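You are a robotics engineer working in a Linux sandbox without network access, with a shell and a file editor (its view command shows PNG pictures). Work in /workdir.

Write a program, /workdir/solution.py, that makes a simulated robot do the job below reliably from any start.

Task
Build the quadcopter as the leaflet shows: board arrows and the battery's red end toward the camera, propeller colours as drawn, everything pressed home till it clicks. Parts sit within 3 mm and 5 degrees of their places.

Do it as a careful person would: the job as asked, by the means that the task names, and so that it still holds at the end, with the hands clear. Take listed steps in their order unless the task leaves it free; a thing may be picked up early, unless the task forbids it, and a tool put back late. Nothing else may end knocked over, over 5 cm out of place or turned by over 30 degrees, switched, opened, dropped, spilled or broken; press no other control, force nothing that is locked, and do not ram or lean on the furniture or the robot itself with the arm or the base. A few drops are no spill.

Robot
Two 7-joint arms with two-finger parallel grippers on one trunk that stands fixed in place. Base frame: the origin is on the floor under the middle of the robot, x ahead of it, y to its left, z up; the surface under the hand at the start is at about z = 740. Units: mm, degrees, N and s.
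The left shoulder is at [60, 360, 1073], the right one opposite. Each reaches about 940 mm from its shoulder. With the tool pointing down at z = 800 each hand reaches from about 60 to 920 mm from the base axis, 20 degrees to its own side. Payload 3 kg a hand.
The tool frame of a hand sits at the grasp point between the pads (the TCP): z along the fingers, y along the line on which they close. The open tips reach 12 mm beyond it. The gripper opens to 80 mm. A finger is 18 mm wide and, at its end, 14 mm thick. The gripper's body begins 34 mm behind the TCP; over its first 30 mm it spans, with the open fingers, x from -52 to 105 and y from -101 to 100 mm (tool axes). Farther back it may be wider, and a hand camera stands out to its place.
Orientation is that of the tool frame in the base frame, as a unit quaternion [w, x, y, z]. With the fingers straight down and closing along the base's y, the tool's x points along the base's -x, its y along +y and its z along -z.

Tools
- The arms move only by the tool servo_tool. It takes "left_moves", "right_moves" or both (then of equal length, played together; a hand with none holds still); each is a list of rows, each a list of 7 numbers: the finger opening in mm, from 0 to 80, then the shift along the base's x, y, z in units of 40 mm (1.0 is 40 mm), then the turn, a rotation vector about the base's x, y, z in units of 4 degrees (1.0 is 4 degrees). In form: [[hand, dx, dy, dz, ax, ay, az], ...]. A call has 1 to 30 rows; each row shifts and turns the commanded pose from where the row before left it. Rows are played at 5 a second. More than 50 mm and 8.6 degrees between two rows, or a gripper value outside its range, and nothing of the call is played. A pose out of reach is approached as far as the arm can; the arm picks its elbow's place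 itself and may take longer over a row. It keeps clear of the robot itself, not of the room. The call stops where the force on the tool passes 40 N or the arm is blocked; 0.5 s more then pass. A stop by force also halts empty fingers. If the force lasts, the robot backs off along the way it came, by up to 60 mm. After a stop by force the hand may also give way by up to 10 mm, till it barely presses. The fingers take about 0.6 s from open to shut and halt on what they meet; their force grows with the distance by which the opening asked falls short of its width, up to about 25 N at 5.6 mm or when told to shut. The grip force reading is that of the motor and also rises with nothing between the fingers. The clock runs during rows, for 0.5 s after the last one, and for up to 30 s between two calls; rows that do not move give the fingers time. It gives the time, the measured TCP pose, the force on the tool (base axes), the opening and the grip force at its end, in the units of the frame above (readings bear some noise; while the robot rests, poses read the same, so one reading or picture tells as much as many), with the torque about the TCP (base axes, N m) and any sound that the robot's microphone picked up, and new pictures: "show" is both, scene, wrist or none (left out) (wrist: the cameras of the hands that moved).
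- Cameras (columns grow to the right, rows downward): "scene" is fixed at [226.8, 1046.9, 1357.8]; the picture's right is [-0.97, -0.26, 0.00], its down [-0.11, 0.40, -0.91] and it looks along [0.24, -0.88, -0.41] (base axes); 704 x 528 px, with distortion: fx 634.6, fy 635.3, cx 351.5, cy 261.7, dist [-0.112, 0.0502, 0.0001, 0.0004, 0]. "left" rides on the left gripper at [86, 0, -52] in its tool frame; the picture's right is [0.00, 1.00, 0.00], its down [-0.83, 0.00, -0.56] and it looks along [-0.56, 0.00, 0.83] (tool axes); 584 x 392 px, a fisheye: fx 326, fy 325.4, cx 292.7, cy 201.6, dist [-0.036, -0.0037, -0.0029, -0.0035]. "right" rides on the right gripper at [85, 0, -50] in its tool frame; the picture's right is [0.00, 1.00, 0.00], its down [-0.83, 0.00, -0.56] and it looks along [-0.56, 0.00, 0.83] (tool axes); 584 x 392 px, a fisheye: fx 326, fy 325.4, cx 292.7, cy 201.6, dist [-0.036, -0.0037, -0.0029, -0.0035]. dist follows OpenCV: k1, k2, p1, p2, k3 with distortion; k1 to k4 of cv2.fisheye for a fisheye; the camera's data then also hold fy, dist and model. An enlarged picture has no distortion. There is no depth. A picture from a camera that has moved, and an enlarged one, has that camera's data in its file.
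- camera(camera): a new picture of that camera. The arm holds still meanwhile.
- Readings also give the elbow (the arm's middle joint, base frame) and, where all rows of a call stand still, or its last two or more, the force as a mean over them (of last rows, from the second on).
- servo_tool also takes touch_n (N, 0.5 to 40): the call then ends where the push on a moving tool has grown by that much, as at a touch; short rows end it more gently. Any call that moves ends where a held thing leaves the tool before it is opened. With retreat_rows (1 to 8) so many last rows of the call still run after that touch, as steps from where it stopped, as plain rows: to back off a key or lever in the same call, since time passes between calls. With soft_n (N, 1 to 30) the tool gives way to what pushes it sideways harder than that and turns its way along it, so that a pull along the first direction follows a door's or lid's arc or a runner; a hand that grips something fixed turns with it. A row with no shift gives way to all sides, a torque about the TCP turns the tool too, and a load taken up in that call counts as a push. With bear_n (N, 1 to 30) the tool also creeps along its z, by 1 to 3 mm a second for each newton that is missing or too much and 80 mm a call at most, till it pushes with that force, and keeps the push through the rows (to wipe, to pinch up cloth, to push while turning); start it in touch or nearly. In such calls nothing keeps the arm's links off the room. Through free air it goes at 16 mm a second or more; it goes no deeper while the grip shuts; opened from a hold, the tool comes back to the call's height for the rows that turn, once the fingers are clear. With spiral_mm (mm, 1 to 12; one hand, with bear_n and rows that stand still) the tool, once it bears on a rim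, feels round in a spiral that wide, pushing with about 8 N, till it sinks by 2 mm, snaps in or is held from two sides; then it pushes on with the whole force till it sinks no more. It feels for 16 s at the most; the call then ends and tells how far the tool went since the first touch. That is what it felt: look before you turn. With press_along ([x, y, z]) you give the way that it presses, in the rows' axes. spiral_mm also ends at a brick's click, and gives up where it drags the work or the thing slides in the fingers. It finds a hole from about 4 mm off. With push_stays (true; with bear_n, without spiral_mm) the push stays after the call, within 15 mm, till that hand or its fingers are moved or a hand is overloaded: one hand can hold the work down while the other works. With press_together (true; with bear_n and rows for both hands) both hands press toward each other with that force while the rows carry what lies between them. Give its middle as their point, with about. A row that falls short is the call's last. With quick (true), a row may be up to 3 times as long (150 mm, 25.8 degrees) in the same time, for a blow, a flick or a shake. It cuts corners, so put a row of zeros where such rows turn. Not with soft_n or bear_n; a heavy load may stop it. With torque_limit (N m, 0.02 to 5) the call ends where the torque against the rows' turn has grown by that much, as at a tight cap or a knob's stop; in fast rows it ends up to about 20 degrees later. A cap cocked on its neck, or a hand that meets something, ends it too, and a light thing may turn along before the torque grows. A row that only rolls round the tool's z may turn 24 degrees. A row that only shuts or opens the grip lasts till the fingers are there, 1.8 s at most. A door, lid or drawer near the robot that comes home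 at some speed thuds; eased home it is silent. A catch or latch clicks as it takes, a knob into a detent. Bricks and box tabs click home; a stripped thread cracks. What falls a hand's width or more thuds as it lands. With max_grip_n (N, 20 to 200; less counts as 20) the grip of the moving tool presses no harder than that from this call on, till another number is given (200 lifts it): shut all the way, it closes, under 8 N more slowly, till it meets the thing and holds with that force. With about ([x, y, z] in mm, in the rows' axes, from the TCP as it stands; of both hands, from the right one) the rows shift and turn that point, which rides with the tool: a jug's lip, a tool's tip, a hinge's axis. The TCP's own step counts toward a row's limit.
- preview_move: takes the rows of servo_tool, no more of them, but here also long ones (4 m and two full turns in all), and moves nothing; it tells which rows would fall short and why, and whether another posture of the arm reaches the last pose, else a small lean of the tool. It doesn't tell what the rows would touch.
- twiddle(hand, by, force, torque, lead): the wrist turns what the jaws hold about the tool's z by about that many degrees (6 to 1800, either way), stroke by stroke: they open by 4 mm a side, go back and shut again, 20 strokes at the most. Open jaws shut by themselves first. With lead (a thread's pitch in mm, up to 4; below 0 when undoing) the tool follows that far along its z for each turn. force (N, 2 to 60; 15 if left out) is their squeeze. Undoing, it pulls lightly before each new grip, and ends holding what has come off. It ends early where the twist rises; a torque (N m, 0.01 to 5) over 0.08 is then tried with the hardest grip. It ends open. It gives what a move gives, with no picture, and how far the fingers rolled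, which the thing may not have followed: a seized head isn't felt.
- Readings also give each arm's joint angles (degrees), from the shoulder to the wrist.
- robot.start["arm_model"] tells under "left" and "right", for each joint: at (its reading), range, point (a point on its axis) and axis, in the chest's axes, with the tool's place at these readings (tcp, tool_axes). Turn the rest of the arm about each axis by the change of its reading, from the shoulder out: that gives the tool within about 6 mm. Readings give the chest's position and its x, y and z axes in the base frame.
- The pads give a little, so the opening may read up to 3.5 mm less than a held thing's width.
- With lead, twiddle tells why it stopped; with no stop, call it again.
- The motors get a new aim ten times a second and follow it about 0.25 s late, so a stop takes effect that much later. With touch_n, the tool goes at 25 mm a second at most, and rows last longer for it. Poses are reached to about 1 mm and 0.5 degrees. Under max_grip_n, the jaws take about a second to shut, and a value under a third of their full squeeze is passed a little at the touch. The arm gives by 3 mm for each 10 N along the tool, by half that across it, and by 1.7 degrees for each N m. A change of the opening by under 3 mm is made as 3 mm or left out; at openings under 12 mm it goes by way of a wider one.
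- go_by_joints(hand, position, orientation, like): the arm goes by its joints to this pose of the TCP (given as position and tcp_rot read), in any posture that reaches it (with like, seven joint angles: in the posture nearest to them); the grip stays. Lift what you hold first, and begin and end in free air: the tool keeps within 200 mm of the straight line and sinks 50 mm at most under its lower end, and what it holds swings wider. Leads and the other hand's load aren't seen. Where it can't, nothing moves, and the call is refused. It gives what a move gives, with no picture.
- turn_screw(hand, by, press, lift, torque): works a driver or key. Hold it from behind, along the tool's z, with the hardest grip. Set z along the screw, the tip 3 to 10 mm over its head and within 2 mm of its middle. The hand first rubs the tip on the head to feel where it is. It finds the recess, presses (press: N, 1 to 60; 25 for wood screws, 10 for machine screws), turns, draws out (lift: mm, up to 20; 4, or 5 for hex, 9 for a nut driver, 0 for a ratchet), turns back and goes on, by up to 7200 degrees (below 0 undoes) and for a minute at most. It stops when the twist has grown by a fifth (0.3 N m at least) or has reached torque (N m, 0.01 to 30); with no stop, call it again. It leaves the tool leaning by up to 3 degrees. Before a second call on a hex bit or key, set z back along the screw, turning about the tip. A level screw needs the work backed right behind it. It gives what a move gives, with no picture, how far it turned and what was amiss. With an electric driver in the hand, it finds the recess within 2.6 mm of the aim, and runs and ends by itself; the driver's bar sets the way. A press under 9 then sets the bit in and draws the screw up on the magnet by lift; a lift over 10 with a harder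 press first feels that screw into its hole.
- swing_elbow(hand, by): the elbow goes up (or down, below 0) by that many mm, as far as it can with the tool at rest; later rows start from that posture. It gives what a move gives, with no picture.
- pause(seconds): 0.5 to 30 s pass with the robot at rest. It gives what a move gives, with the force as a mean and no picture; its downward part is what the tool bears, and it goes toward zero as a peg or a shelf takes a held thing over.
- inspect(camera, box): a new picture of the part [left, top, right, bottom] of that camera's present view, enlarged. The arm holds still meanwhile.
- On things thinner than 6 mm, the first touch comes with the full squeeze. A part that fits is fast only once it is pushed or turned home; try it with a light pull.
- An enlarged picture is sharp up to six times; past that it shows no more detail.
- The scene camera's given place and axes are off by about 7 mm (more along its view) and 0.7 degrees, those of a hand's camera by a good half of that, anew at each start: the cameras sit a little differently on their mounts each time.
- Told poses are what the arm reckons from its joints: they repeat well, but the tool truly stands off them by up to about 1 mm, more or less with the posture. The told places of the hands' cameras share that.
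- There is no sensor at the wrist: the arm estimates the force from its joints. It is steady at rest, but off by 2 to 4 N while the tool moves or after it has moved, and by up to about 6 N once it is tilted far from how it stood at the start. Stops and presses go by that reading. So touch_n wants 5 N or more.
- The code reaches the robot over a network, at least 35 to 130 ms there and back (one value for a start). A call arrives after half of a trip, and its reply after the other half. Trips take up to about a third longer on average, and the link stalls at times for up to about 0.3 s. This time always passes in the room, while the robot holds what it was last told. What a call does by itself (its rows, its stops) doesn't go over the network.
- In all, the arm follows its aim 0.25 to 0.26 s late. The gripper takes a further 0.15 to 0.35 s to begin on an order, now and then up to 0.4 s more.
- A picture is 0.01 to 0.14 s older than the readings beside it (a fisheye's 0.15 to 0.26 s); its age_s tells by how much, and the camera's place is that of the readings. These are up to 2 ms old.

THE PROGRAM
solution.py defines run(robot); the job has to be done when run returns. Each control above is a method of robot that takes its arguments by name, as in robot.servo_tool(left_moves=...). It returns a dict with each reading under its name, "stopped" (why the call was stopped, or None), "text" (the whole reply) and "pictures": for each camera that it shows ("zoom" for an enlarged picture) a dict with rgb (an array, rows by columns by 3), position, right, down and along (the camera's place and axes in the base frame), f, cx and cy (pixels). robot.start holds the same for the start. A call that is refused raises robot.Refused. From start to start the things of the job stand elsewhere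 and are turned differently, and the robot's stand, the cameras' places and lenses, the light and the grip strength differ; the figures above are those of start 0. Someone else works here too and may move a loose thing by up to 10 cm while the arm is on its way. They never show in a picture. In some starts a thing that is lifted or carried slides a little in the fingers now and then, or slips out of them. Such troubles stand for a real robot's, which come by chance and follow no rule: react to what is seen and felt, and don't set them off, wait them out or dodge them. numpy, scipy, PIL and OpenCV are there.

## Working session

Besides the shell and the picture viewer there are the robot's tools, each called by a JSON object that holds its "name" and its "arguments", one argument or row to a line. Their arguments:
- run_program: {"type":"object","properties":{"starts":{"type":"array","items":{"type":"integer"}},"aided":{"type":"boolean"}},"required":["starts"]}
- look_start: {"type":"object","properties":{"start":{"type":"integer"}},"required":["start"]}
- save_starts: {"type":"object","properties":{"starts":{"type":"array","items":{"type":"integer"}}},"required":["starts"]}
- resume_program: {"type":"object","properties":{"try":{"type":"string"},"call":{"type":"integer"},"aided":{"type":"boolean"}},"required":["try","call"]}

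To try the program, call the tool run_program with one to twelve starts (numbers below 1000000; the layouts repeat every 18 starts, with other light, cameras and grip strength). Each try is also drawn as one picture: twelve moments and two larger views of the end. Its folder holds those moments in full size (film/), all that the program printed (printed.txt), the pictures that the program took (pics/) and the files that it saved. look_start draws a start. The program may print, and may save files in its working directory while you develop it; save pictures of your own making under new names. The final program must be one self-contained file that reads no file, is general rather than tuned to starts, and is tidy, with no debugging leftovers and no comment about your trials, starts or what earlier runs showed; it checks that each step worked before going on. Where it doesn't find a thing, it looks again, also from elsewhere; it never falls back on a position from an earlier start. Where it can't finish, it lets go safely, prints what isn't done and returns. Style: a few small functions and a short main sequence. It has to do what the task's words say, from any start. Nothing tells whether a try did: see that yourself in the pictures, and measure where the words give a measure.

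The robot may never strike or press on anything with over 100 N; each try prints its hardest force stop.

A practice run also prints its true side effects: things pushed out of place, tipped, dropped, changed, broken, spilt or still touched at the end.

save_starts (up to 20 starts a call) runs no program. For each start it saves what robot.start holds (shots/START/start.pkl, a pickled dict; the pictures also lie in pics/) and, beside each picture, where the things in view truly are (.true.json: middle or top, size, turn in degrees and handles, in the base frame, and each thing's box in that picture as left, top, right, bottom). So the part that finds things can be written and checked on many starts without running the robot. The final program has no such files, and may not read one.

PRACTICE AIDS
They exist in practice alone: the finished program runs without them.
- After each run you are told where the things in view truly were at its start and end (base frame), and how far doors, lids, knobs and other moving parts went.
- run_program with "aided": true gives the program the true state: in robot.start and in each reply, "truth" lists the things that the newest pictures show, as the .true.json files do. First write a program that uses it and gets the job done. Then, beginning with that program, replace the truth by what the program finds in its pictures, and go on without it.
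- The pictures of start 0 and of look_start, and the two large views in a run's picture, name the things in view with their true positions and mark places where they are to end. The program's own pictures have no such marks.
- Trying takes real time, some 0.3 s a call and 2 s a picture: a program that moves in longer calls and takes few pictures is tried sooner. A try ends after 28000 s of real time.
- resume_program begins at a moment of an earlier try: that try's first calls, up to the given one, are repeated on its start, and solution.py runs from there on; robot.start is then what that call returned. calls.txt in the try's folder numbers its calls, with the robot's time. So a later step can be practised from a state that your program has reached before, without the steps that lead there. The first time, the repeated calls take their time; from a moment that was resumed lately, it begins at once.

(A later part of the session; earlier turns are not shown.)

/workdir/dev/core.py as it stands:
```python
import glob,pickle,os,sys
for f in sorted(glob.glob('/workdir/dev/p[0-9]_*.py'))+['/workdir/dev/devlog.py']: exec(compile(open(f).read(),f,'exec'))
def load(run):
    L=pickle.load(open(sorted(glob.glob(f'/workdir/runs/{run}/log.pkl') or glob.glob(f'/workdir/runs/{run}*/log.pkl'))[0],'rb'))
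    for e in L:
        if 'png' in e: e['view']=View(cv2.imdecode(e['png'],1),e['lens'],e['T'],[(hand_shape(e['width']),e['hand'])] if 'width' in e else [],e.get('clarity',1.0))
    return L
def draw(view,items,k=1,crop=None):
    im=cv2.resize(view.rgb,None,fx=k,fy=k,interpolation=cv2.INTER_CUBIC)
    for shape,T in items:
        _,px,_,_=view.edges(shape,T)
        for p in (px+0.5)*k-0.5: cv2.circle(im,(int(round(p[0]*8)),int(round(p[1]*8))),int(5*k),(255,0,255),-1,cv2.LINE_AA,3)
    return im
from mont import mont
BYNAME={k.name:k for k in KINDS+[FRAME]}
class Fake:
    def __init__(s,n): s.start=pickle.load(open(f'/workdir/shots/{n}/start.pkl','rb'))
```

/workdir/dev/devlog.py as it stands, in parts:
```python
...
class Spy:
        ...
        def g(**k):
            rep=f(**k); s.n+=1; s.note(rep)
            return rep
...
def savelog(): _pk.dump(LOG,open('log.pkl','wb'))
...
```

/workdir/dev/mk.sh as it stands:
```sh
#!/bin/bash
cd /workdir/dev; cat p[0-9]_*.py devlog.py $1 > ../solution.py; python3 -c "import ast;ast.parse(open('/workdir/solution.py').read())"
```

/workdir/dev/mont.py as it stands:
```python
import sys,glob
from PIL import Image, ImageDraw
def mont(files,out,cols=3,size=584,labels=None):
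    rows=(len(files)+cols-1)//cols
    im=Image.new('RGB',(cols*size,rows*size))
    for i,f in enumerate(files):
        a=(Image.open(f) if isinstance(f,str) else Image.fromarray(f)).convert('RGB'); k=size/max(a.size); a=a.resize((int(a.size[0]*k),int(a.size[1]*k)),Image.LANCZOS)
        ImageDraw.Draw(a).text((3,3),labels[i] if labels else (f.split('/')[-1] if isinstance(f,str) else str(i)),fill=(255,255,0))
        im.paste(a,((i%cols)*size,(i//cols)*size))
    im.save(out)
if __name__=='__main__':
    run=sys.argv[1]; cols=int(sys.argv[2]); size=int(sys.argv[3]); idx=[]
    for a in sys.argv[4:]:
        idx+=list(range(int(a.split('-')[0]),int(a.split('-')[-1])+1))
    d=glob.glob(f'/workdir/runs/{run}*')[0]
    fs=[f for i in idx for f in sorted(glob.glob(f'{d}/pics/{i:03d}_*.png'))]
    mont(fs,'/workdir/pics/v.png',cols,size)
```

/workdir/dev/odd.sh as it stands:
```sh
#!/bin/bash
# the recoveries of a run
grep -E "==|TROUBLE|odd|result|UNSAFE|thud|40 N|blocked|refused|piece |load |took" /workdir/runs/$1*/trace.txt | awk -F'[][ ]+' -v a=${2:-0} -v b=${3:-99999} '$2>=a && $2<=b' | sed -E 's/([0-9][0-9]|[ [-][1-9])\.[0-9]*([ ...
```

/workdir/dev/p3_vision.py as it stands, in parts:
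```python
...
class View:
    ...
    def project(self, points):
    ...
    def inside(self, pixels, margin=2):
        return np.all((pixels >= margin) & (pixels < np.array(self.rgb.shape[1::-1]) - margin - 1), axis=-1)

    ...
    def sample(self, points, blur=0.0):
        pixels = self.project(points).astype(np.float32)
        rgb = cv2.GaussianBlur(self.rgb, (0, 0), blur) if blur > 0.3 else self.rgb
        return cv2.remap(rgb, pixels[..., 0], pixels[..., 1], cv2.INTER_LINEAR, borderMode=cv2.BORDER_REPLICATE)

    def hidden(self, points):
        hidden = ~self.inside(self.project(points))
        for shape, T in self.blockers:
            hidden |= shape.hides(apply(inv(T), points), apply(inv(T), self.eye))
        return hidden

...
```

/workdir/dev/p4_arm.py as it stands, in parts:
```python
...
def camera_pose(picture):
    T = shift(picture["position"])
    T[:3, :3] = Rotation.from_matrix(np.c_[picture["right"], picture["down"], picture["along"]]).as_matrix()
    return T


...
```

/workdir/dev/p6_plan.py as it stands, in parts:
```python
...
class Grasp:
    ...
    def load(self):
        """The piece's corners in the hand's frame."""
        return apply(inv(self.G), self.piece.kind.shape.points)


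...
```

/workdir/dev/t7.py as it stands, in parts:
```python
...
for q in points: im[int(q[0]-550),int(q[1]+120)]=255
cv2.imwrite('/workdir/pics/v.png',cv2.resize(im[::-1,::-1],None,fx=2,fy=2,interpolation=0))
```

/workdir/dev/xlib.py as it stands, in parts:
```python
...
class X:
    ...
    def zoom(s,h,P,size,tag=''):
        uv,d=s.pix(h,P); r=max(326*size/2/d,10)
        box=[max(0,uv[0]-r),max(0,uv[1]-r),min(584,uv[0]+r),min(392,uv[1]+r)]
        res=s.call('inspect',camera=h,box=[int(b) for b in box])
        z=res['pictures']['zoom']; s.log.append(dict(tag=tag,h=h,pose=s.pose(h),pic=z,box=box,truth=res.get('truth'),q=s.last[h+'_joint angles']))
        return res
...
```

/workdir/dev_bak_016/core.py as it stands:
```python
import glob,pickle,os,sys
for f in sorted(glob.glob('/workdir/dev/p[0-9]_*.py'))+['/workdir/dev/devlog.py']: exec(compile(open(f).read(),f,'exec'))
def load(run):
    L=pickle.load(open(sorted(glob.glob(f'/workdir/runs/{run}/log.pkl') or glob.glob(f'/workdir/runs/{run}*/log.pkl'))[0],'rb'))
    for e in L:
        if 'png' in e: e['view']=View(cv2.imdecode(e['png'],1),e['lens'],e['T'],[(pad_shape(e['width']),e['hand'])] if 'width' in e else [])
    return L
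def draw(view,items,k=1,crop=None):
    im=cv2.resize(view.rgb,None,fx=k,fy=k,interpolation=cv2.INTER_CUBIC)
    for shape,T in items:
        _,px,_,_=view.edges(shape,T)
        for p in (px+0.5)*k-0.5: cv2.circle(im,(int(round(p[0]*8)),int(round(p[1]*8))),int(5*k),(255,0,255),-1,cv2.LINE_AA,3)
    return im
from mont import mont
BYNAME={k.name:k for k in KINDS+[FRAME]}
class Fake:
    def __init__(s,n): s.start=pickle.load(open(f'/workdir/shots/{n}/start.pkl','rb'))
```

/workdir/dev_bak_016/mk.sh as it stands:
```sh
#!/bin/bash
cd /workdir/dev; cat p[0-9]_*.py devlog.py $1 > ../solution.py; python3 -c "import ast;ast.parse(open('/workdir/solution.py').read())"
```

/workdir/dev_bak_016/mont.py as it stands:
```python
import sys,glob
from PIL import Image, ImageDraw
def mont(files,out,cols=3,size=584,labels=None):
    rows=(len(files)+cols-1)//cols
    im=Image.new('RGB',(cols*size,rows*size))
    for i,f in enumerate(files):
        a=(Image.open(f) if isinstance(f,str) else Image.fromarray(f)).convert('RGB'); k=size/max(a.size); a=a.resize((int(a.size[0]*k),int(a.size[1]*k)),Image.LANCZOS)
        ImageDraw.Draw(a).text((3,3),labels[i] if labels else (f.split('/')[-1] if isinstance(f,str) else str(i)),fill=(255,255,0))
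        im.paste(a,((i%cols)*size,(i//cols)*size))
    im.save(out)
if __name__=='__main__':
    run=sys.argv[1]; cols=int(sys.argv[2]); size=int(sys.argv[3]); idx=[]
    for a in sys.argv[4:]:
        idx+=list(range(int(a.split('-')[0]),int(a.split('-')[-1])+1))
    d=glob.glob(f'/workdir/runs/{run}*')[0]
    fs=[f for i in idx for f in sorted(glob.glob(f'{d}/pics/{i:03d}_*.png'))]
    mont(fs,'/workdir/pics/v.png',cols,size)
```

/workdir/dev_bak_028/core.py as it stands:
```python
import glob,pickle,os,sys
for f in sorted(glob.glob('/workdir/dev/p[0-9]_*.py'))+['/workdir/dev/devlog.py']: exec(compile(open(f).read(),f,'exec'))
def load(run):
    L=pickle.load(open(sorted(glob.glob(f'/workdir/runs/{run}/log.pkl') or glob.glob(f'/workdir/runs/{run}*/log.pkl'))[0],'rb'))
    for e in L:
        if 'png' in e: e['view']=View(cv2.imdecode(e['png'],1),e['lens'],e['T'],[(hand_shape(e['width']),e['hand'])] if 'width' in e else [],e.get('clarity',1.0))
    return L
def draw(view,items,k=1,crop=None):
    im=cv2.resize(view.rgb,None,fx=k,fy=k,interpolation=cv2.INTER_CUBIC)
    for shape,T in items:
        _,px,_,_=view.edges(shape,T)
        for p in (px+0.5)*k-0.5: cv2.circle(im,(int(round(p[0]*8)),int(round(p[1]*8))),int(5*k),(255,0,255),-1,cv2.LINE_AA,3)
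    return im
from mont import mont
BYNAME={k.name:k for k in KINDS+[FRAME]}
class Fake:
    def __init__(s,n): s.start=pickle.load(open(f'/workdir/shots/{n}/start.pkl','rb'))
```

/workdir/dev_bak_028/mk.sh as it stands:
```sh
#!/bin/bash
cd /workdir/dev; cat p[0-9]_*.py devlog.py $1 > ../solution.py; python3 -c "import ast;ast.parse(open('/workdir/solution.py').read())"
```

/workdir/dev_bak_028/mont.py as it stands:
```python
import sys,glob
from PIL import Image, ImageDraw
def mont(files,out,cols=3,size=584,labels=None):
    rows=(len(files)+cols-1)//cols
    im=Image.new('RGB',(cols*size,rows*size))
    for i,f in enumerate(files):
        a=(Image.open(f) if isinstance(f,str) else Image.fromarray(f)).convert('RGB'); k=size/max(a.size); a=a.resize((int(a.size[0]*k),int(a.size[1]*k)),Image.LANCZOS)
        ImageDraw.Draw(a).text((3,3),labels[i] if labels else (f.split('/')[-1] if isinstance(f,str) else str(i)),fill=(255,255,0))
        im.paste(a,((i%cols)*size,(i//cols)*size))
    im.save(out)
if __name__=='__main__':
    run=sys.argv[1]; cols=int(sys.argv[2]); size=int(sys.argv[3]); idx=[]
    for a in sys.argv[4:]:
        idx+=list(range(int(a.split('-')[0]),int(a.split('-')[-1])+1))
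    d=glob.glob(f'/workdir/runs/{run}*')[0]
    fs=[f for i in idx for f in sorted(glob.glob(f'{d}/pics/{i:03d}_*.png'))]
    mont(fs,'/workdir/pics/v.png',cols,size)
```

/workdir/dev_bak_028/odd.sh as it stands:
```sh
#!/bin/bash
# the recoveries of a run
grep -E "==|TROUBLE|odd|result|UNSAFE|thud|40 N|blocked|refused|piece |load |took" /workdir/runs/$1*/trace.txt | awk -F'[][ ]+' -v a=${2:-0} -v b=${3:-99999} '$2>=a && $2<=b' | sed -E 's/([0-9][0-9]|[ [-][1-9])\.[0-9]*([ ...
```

{"name": "resume_program", "arguments": {
  "try": "036_start44",
  "call": 1005
}}

```text
start 44: the program ran to its end; ended at 2010 s after 50 calls; force stops 1, the hardest at 40 N; side effects: none; picture: runs/037_start44/film.png
truly, at the start (base frame, mm): quadcopter frame middle [654.0, 85.0, 760.0], turned 29.0 degrees; green motor board middle [558.0, -126.0, 745.0], turned -147.0 degrees; purple flight board middle [847.0, -27.0, 745.0], turned 47.0 degrees; black camera middle [486.0, -2.0, 751.0], turned 153.0 degrees; yellow flight battery middle [865.0, 375.0, 750.0], turned 165.0 degrees; red canopy middle [688.0, -256.0, 755.0], turned -126.0 degrees; white aerial middle [816.0, 143.0, 747.0], turned -75.0 degrees; quadcopter motor middle [511.0, -346.0, 754.0], turned 101.0 degrees; quadcopter motor middle [611.0, 262.0, 754.0], turned -1.0 degrees; quadcopter motor middle [569.0, -193.0, 754.0], turned 171.0 degrees; quadcopter motor middle [483.0, 87.0, 754.0], turned 147.0 degrees; orange propeller middle [672.0, -131.0, 768.0], turned -81.0 degrees; orange propeller middle [620.0, 365.0, 768.0], turned -92.0 degrees; blue propeller middle [727.0, -127.0, 768.0], turned -82.0 degrees; blue propeller middle [675.0, 367.0, 768.0], turned -89.0 degrees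; long peg board middle [675.0, 367.0, 755.0], turned -87.0 degrees
truly, at the end (base frame, mm): quadcopter frame middle [654.0, 84.0, 760.0], turned 30.0 degrees; green motor board middle [684.0, 101.0, 761.0], turned 30.0 degrees; purple flight board middle [684.0, 101.0, 771.0], turned 30.0 degrees; black camera middle [728.0, 126.0, 767.0], turned 29.0 degrees; yellow flight battery middle [623.0, 66.0, 767.0], turned 30.0 degrees; red canopy middle [684.0, 101.0, 772.0], turned 30.0 degrees; white aerial middle [578.0, 41.0, 793.0], turned -50.0 degrees; quadcopter motor middle [682.0, 194.0, 771.0], turned 74.0 degrees; quadcopter motor middle [552.0, 120.0, 771.0], turned -174.0 degrees; quadcopter motor middle [763.0, 52.0, 771.0], turned -8.0 degrees; quadcopter motor middle [633.0, -23.0, 771.0], turned 128.0 degrees; orange propeller middle [633.0, -23.0, 781.0], turned -150.0 degrees; orange propeller middle [682.0, 194.0, 781.0], turned -151.0 degrees; blue propeller middle [552.0, 120.0, 781.0], turned -150.0 degrees; blue propeller middle [763.0, 52.0, 781.0], turned 29.0 degrees
The quadcopter is built.
```

```bash
cd /workdir/dev; ./odd.sh 037_start44 | cut -c1-140 | head -24
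```

```text
[1005] == right orange propeller 53 right [649 -99 765 5 12 0.19] [560 -240 769 -0. 0. 30 ] lean 90 60
[1007] piece orange propeller 0.88 [-0.08 -0.02 -0.11 0.02 -0.02 0.11]
[1012] took 8 9.0
[1014] load orange propeller 0.88 [-0.11 -0.99 0.47 -1 -0.1 -0.06]
[1020] == orange propeller 25 right [562 -237 755 -19 12 0.11] [633 -23 792 20 12 0. ]
[1022] piece orange propeller 0.84 [0.12 -0.11 0.38 0.05 0.03 0.1 ]
[1029] took 13 15.0
[1031] load orange propeller 0.76 [0.08 -0.17 -0.09 -0. -0.12 -0.36]
[1036] load orange propeller 0.77 [-0. -0.01 -0. 0.03 0. -0.07]
[1053] result orange propeller clicked True 0 0
```

```bash
cd /workdir/runs; python3 - <<'E'
import glob,json,cv2,numpy as np,re
seen={}
for r in sorted(glob.glob('0[23]*_start*')):
    zs=sorted(glob.glob(r+'/pics/*zoom.png'))
    if not zs: continue
    j=json.load(open(zs[0][:-4]+'.json'))
    pos=j.get('position') or j.get('camera',{}).get('position')
    if pos and pos[2]>1250 and abs(pos[1])>700: seen[int(r.split('start')[1])%18]=zs[0]
print(sorted(seen)); ims=[]
for k in sorted(seen):
    im=cv2.imread(seen[k]); print(k,im.shape,end='; ')
    s=380/max(im.shape[:2]); im=cv2.resize(im,None,fx=s,fy=s,interpolation=cv2.INTER_AREA); c=np.zeros((380,380,3),np.uint8); c[:im.shape[0],:im.shape[1]]=im; cv2.putText(c,str(k),(4,18),0,0.7,(0,255,255),2); ims.append(c)
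while len(ims)%5: ims.append(ims[0]*0)
cv2.imwrite('/workdir/pics/v.png',np.vstack([np.hstack(ims[i:i+5]) for i in range(0,len(ims),5)]))
E
```

```text
[2, 6, 9, 10, 16, 17]
2 (525, 704, 3); 6 (525, 704, 3); 9 (525, 704, 3); 10 (525, 704, 3); 16 (525, 704, 3); 17 (525, 704, 3); 
```

View /workdir/pics/v.png

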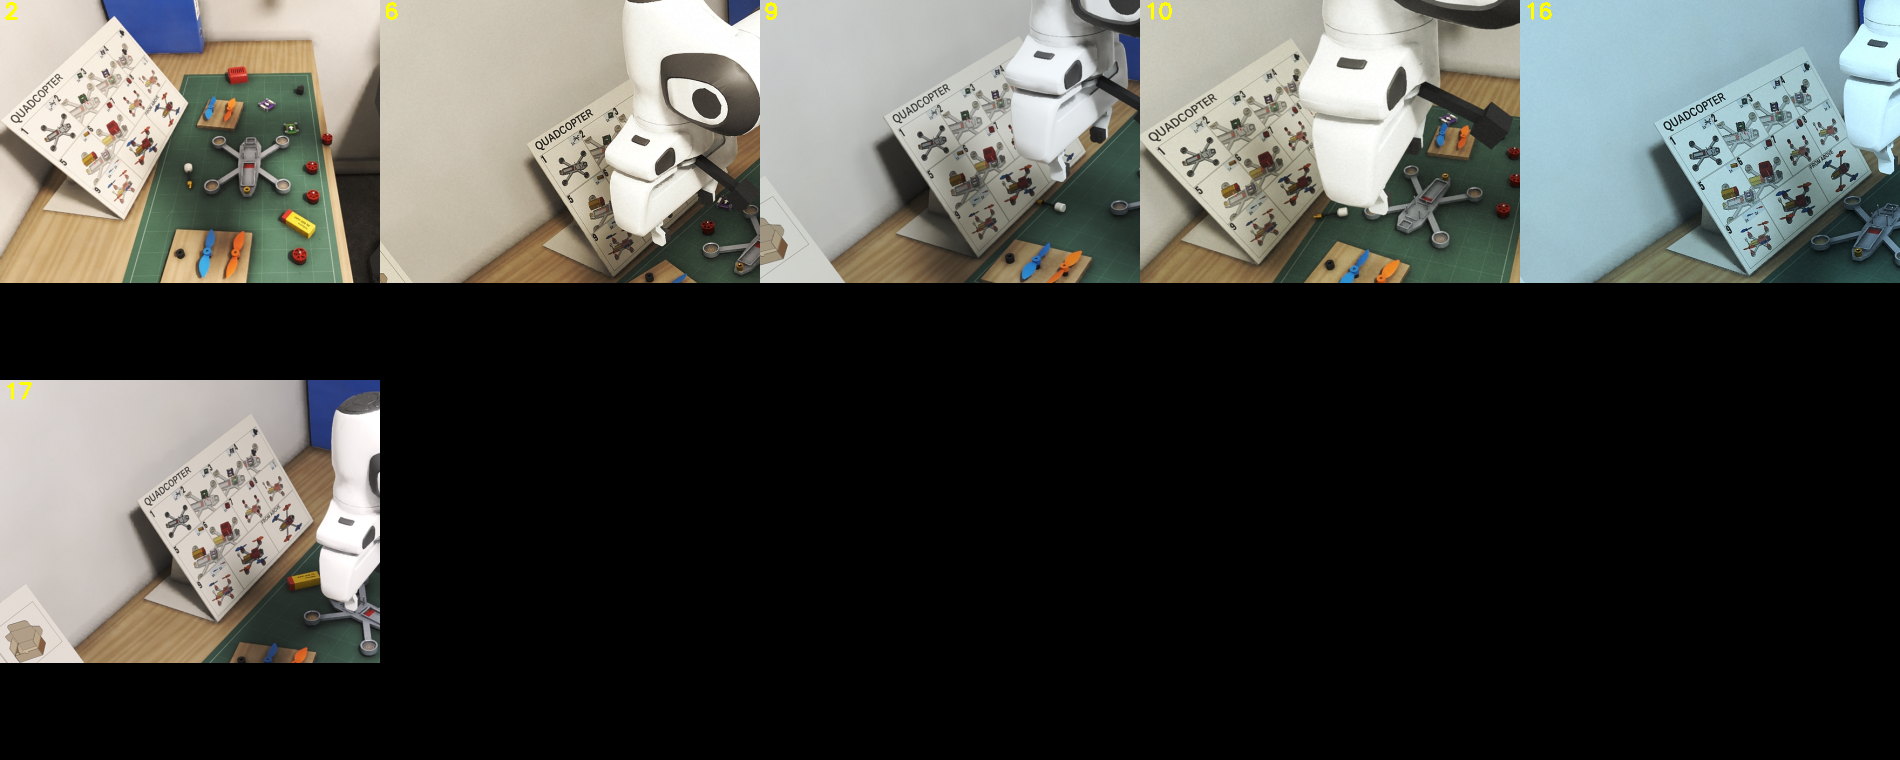

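```bash
cd /workdir; ls shots | sort -n | tr '\n' ' '; python3 - <<'E'
import glob,json,cv2,numpy as np,os
seen={}
for d in sorted(glob.glob('shots/*')):
    n=int(os.path.basename(d)); j=json.load(open(d+'/pics/000_scene.true.json'))
    t=[t for t in j['things'] if 'leaflet' in t['name']]
    if n in (0,): print([ (x['name'],{k:v for k,v in x.items() if k!='name'}) for x in t])
    for x in t:
        if abs(x['centre'][1])<300: seen.setdefault(n%18,[]).append((d,x))
print(sorted(seen))
E
```

```text
0 1 2 3 4 5 6 7 8 9 10 11 12 13 14 15 16 17 32 50 []
[]
```

```bash
cd /workdir/dev; python3 - <<'E'
from core import *
# steep wrist views of the leaflet's lower right from the logs
best={}
for d in sorted(glob.glob('/workdir/runs/0[23]*_start*/log.pkl'))+sorted(glob.glob('/workdir/runs/01*_start*/log.pkl')):
    run=d.split('/')[-2]; n=int(run.split('start')[1])%18
    if n in best or not os.path.exists(d): continue
    st=sorted(glob.glob(f'/workdir/runs/{run}/state_*.pkl'))
    if not st: continue
    try: S=pickle.load(open(st[0],'rb')); g=np.float32(cv2.imdecode(S['ground'],-1)); L=[e for e in load(run) if e['tag']=='survey']
    except Exception as e: continue
    row=g[:,750:1000]; x0=150+np.median(np.argmax(np.cumsum(row>760,0)>3,0))-8
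    ys=np.nonzero(g[int(x0-150+40)]>790)[0]-900; ys=ys[(ys>-420)&(ys<450)]
    if not len(ys): continue
    u,v=np.meshgrid(np.arange(0,420,0.6),np.arange(130,-10,-0.6)); y1=ys.min()
    P=np.dstack([x0+v*0.34,y1+380-u,740+v*0.94])
    c=np.array([x0+15,y1+80,790.])
    L=[e for e in L if e['view'].inside(e['view'].project(c[None]),25)[0] and not e['view'].hidden(c[None])[0]]
    if not L: continue
    e=min(L,key=lambda e:np.linalg.norm(e['view'].eye-c)*(1+abs(e['view'].eye[2]-790)/np.linalg.norm(e['view'].eye-c)))
    im=e['view'].sample(P); cv2.putText(im,str(n),(4,18),0,0.7,(255,0,255),2); best[n]=im[:,140:]
print(sorted(best)); ims=[best[k] for k in sorted(best)]
while len(ims)%3: ims.append(ims[0]*0)
for k,im in zip(sorted(best),ims): cv2.putText(im:=np.ascontiguousarray(im),str(k),(4,18),0,0.7,(255,0,255),2); best[k]=im
ims=[best[k] for k in sorted(best)]+ims[len(best):]
cv2.imwrite('/workdir/pics/v.png',np.vstack([np.hstack(ims[i:i+3]) for i in range(0,len(ims),3)])[...,::-1])
E
```

```text
[0, 1, 2, 3, 4, 5, 6, 7, 8, 9, 10, 11, 12, 13, 14, 15, 16, 17]
```

View /workdir/pics/v.png

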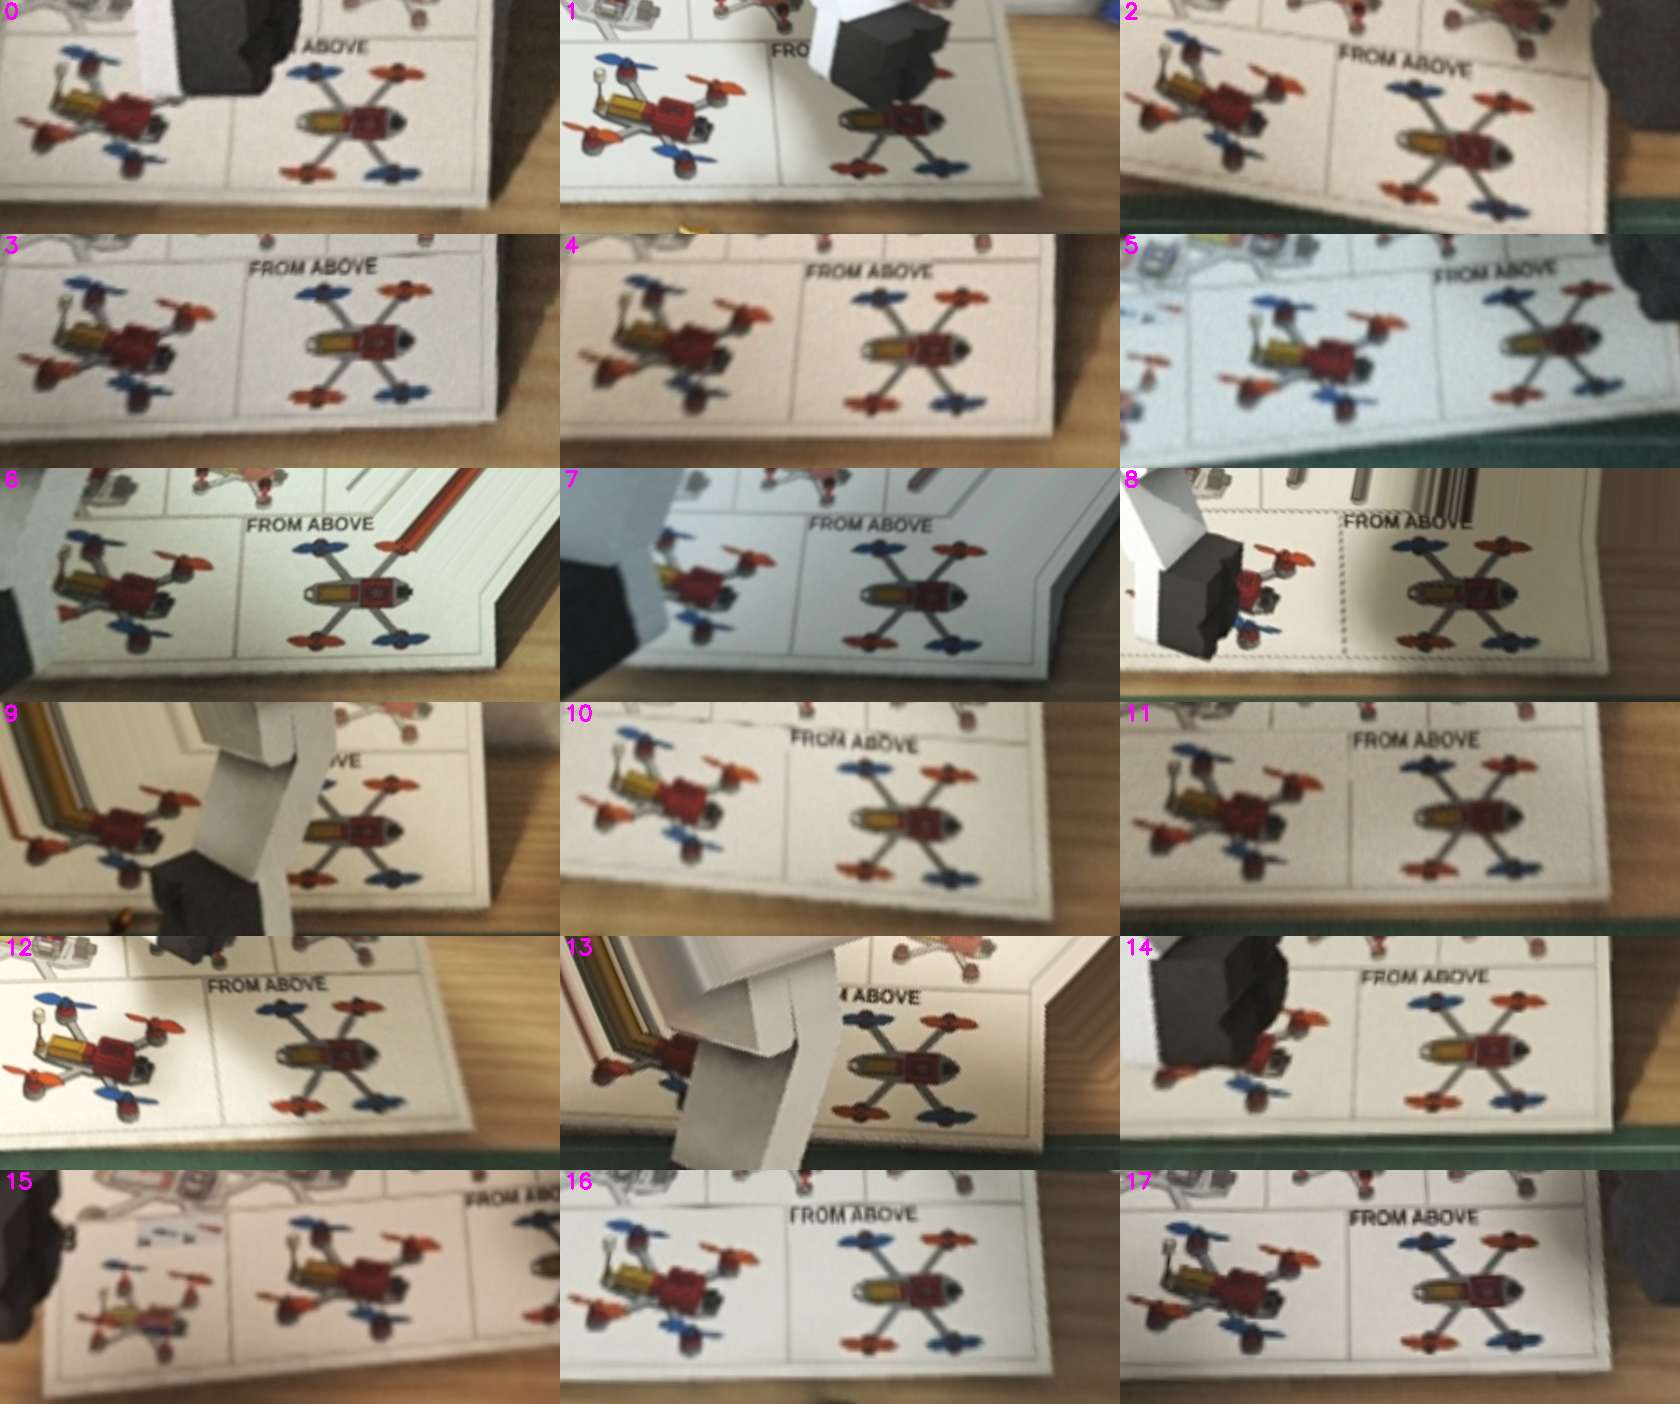

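```bash
cd /workdir/dev; cat > e10.py <<'E'


def leaflet(robot): pass
final_run=run
def run(robot):
    try: final_run(Spy(robot))
    finally: savelog(); print('cpu',round(_time.process_time()))
E
./mk.sh e10.py; cp -r /workdir/dev /workdir/dev_bak_038; df -h /workdir | tail -1
```

```text
/dev/vda        252G  6.6G   75G   9% /
```

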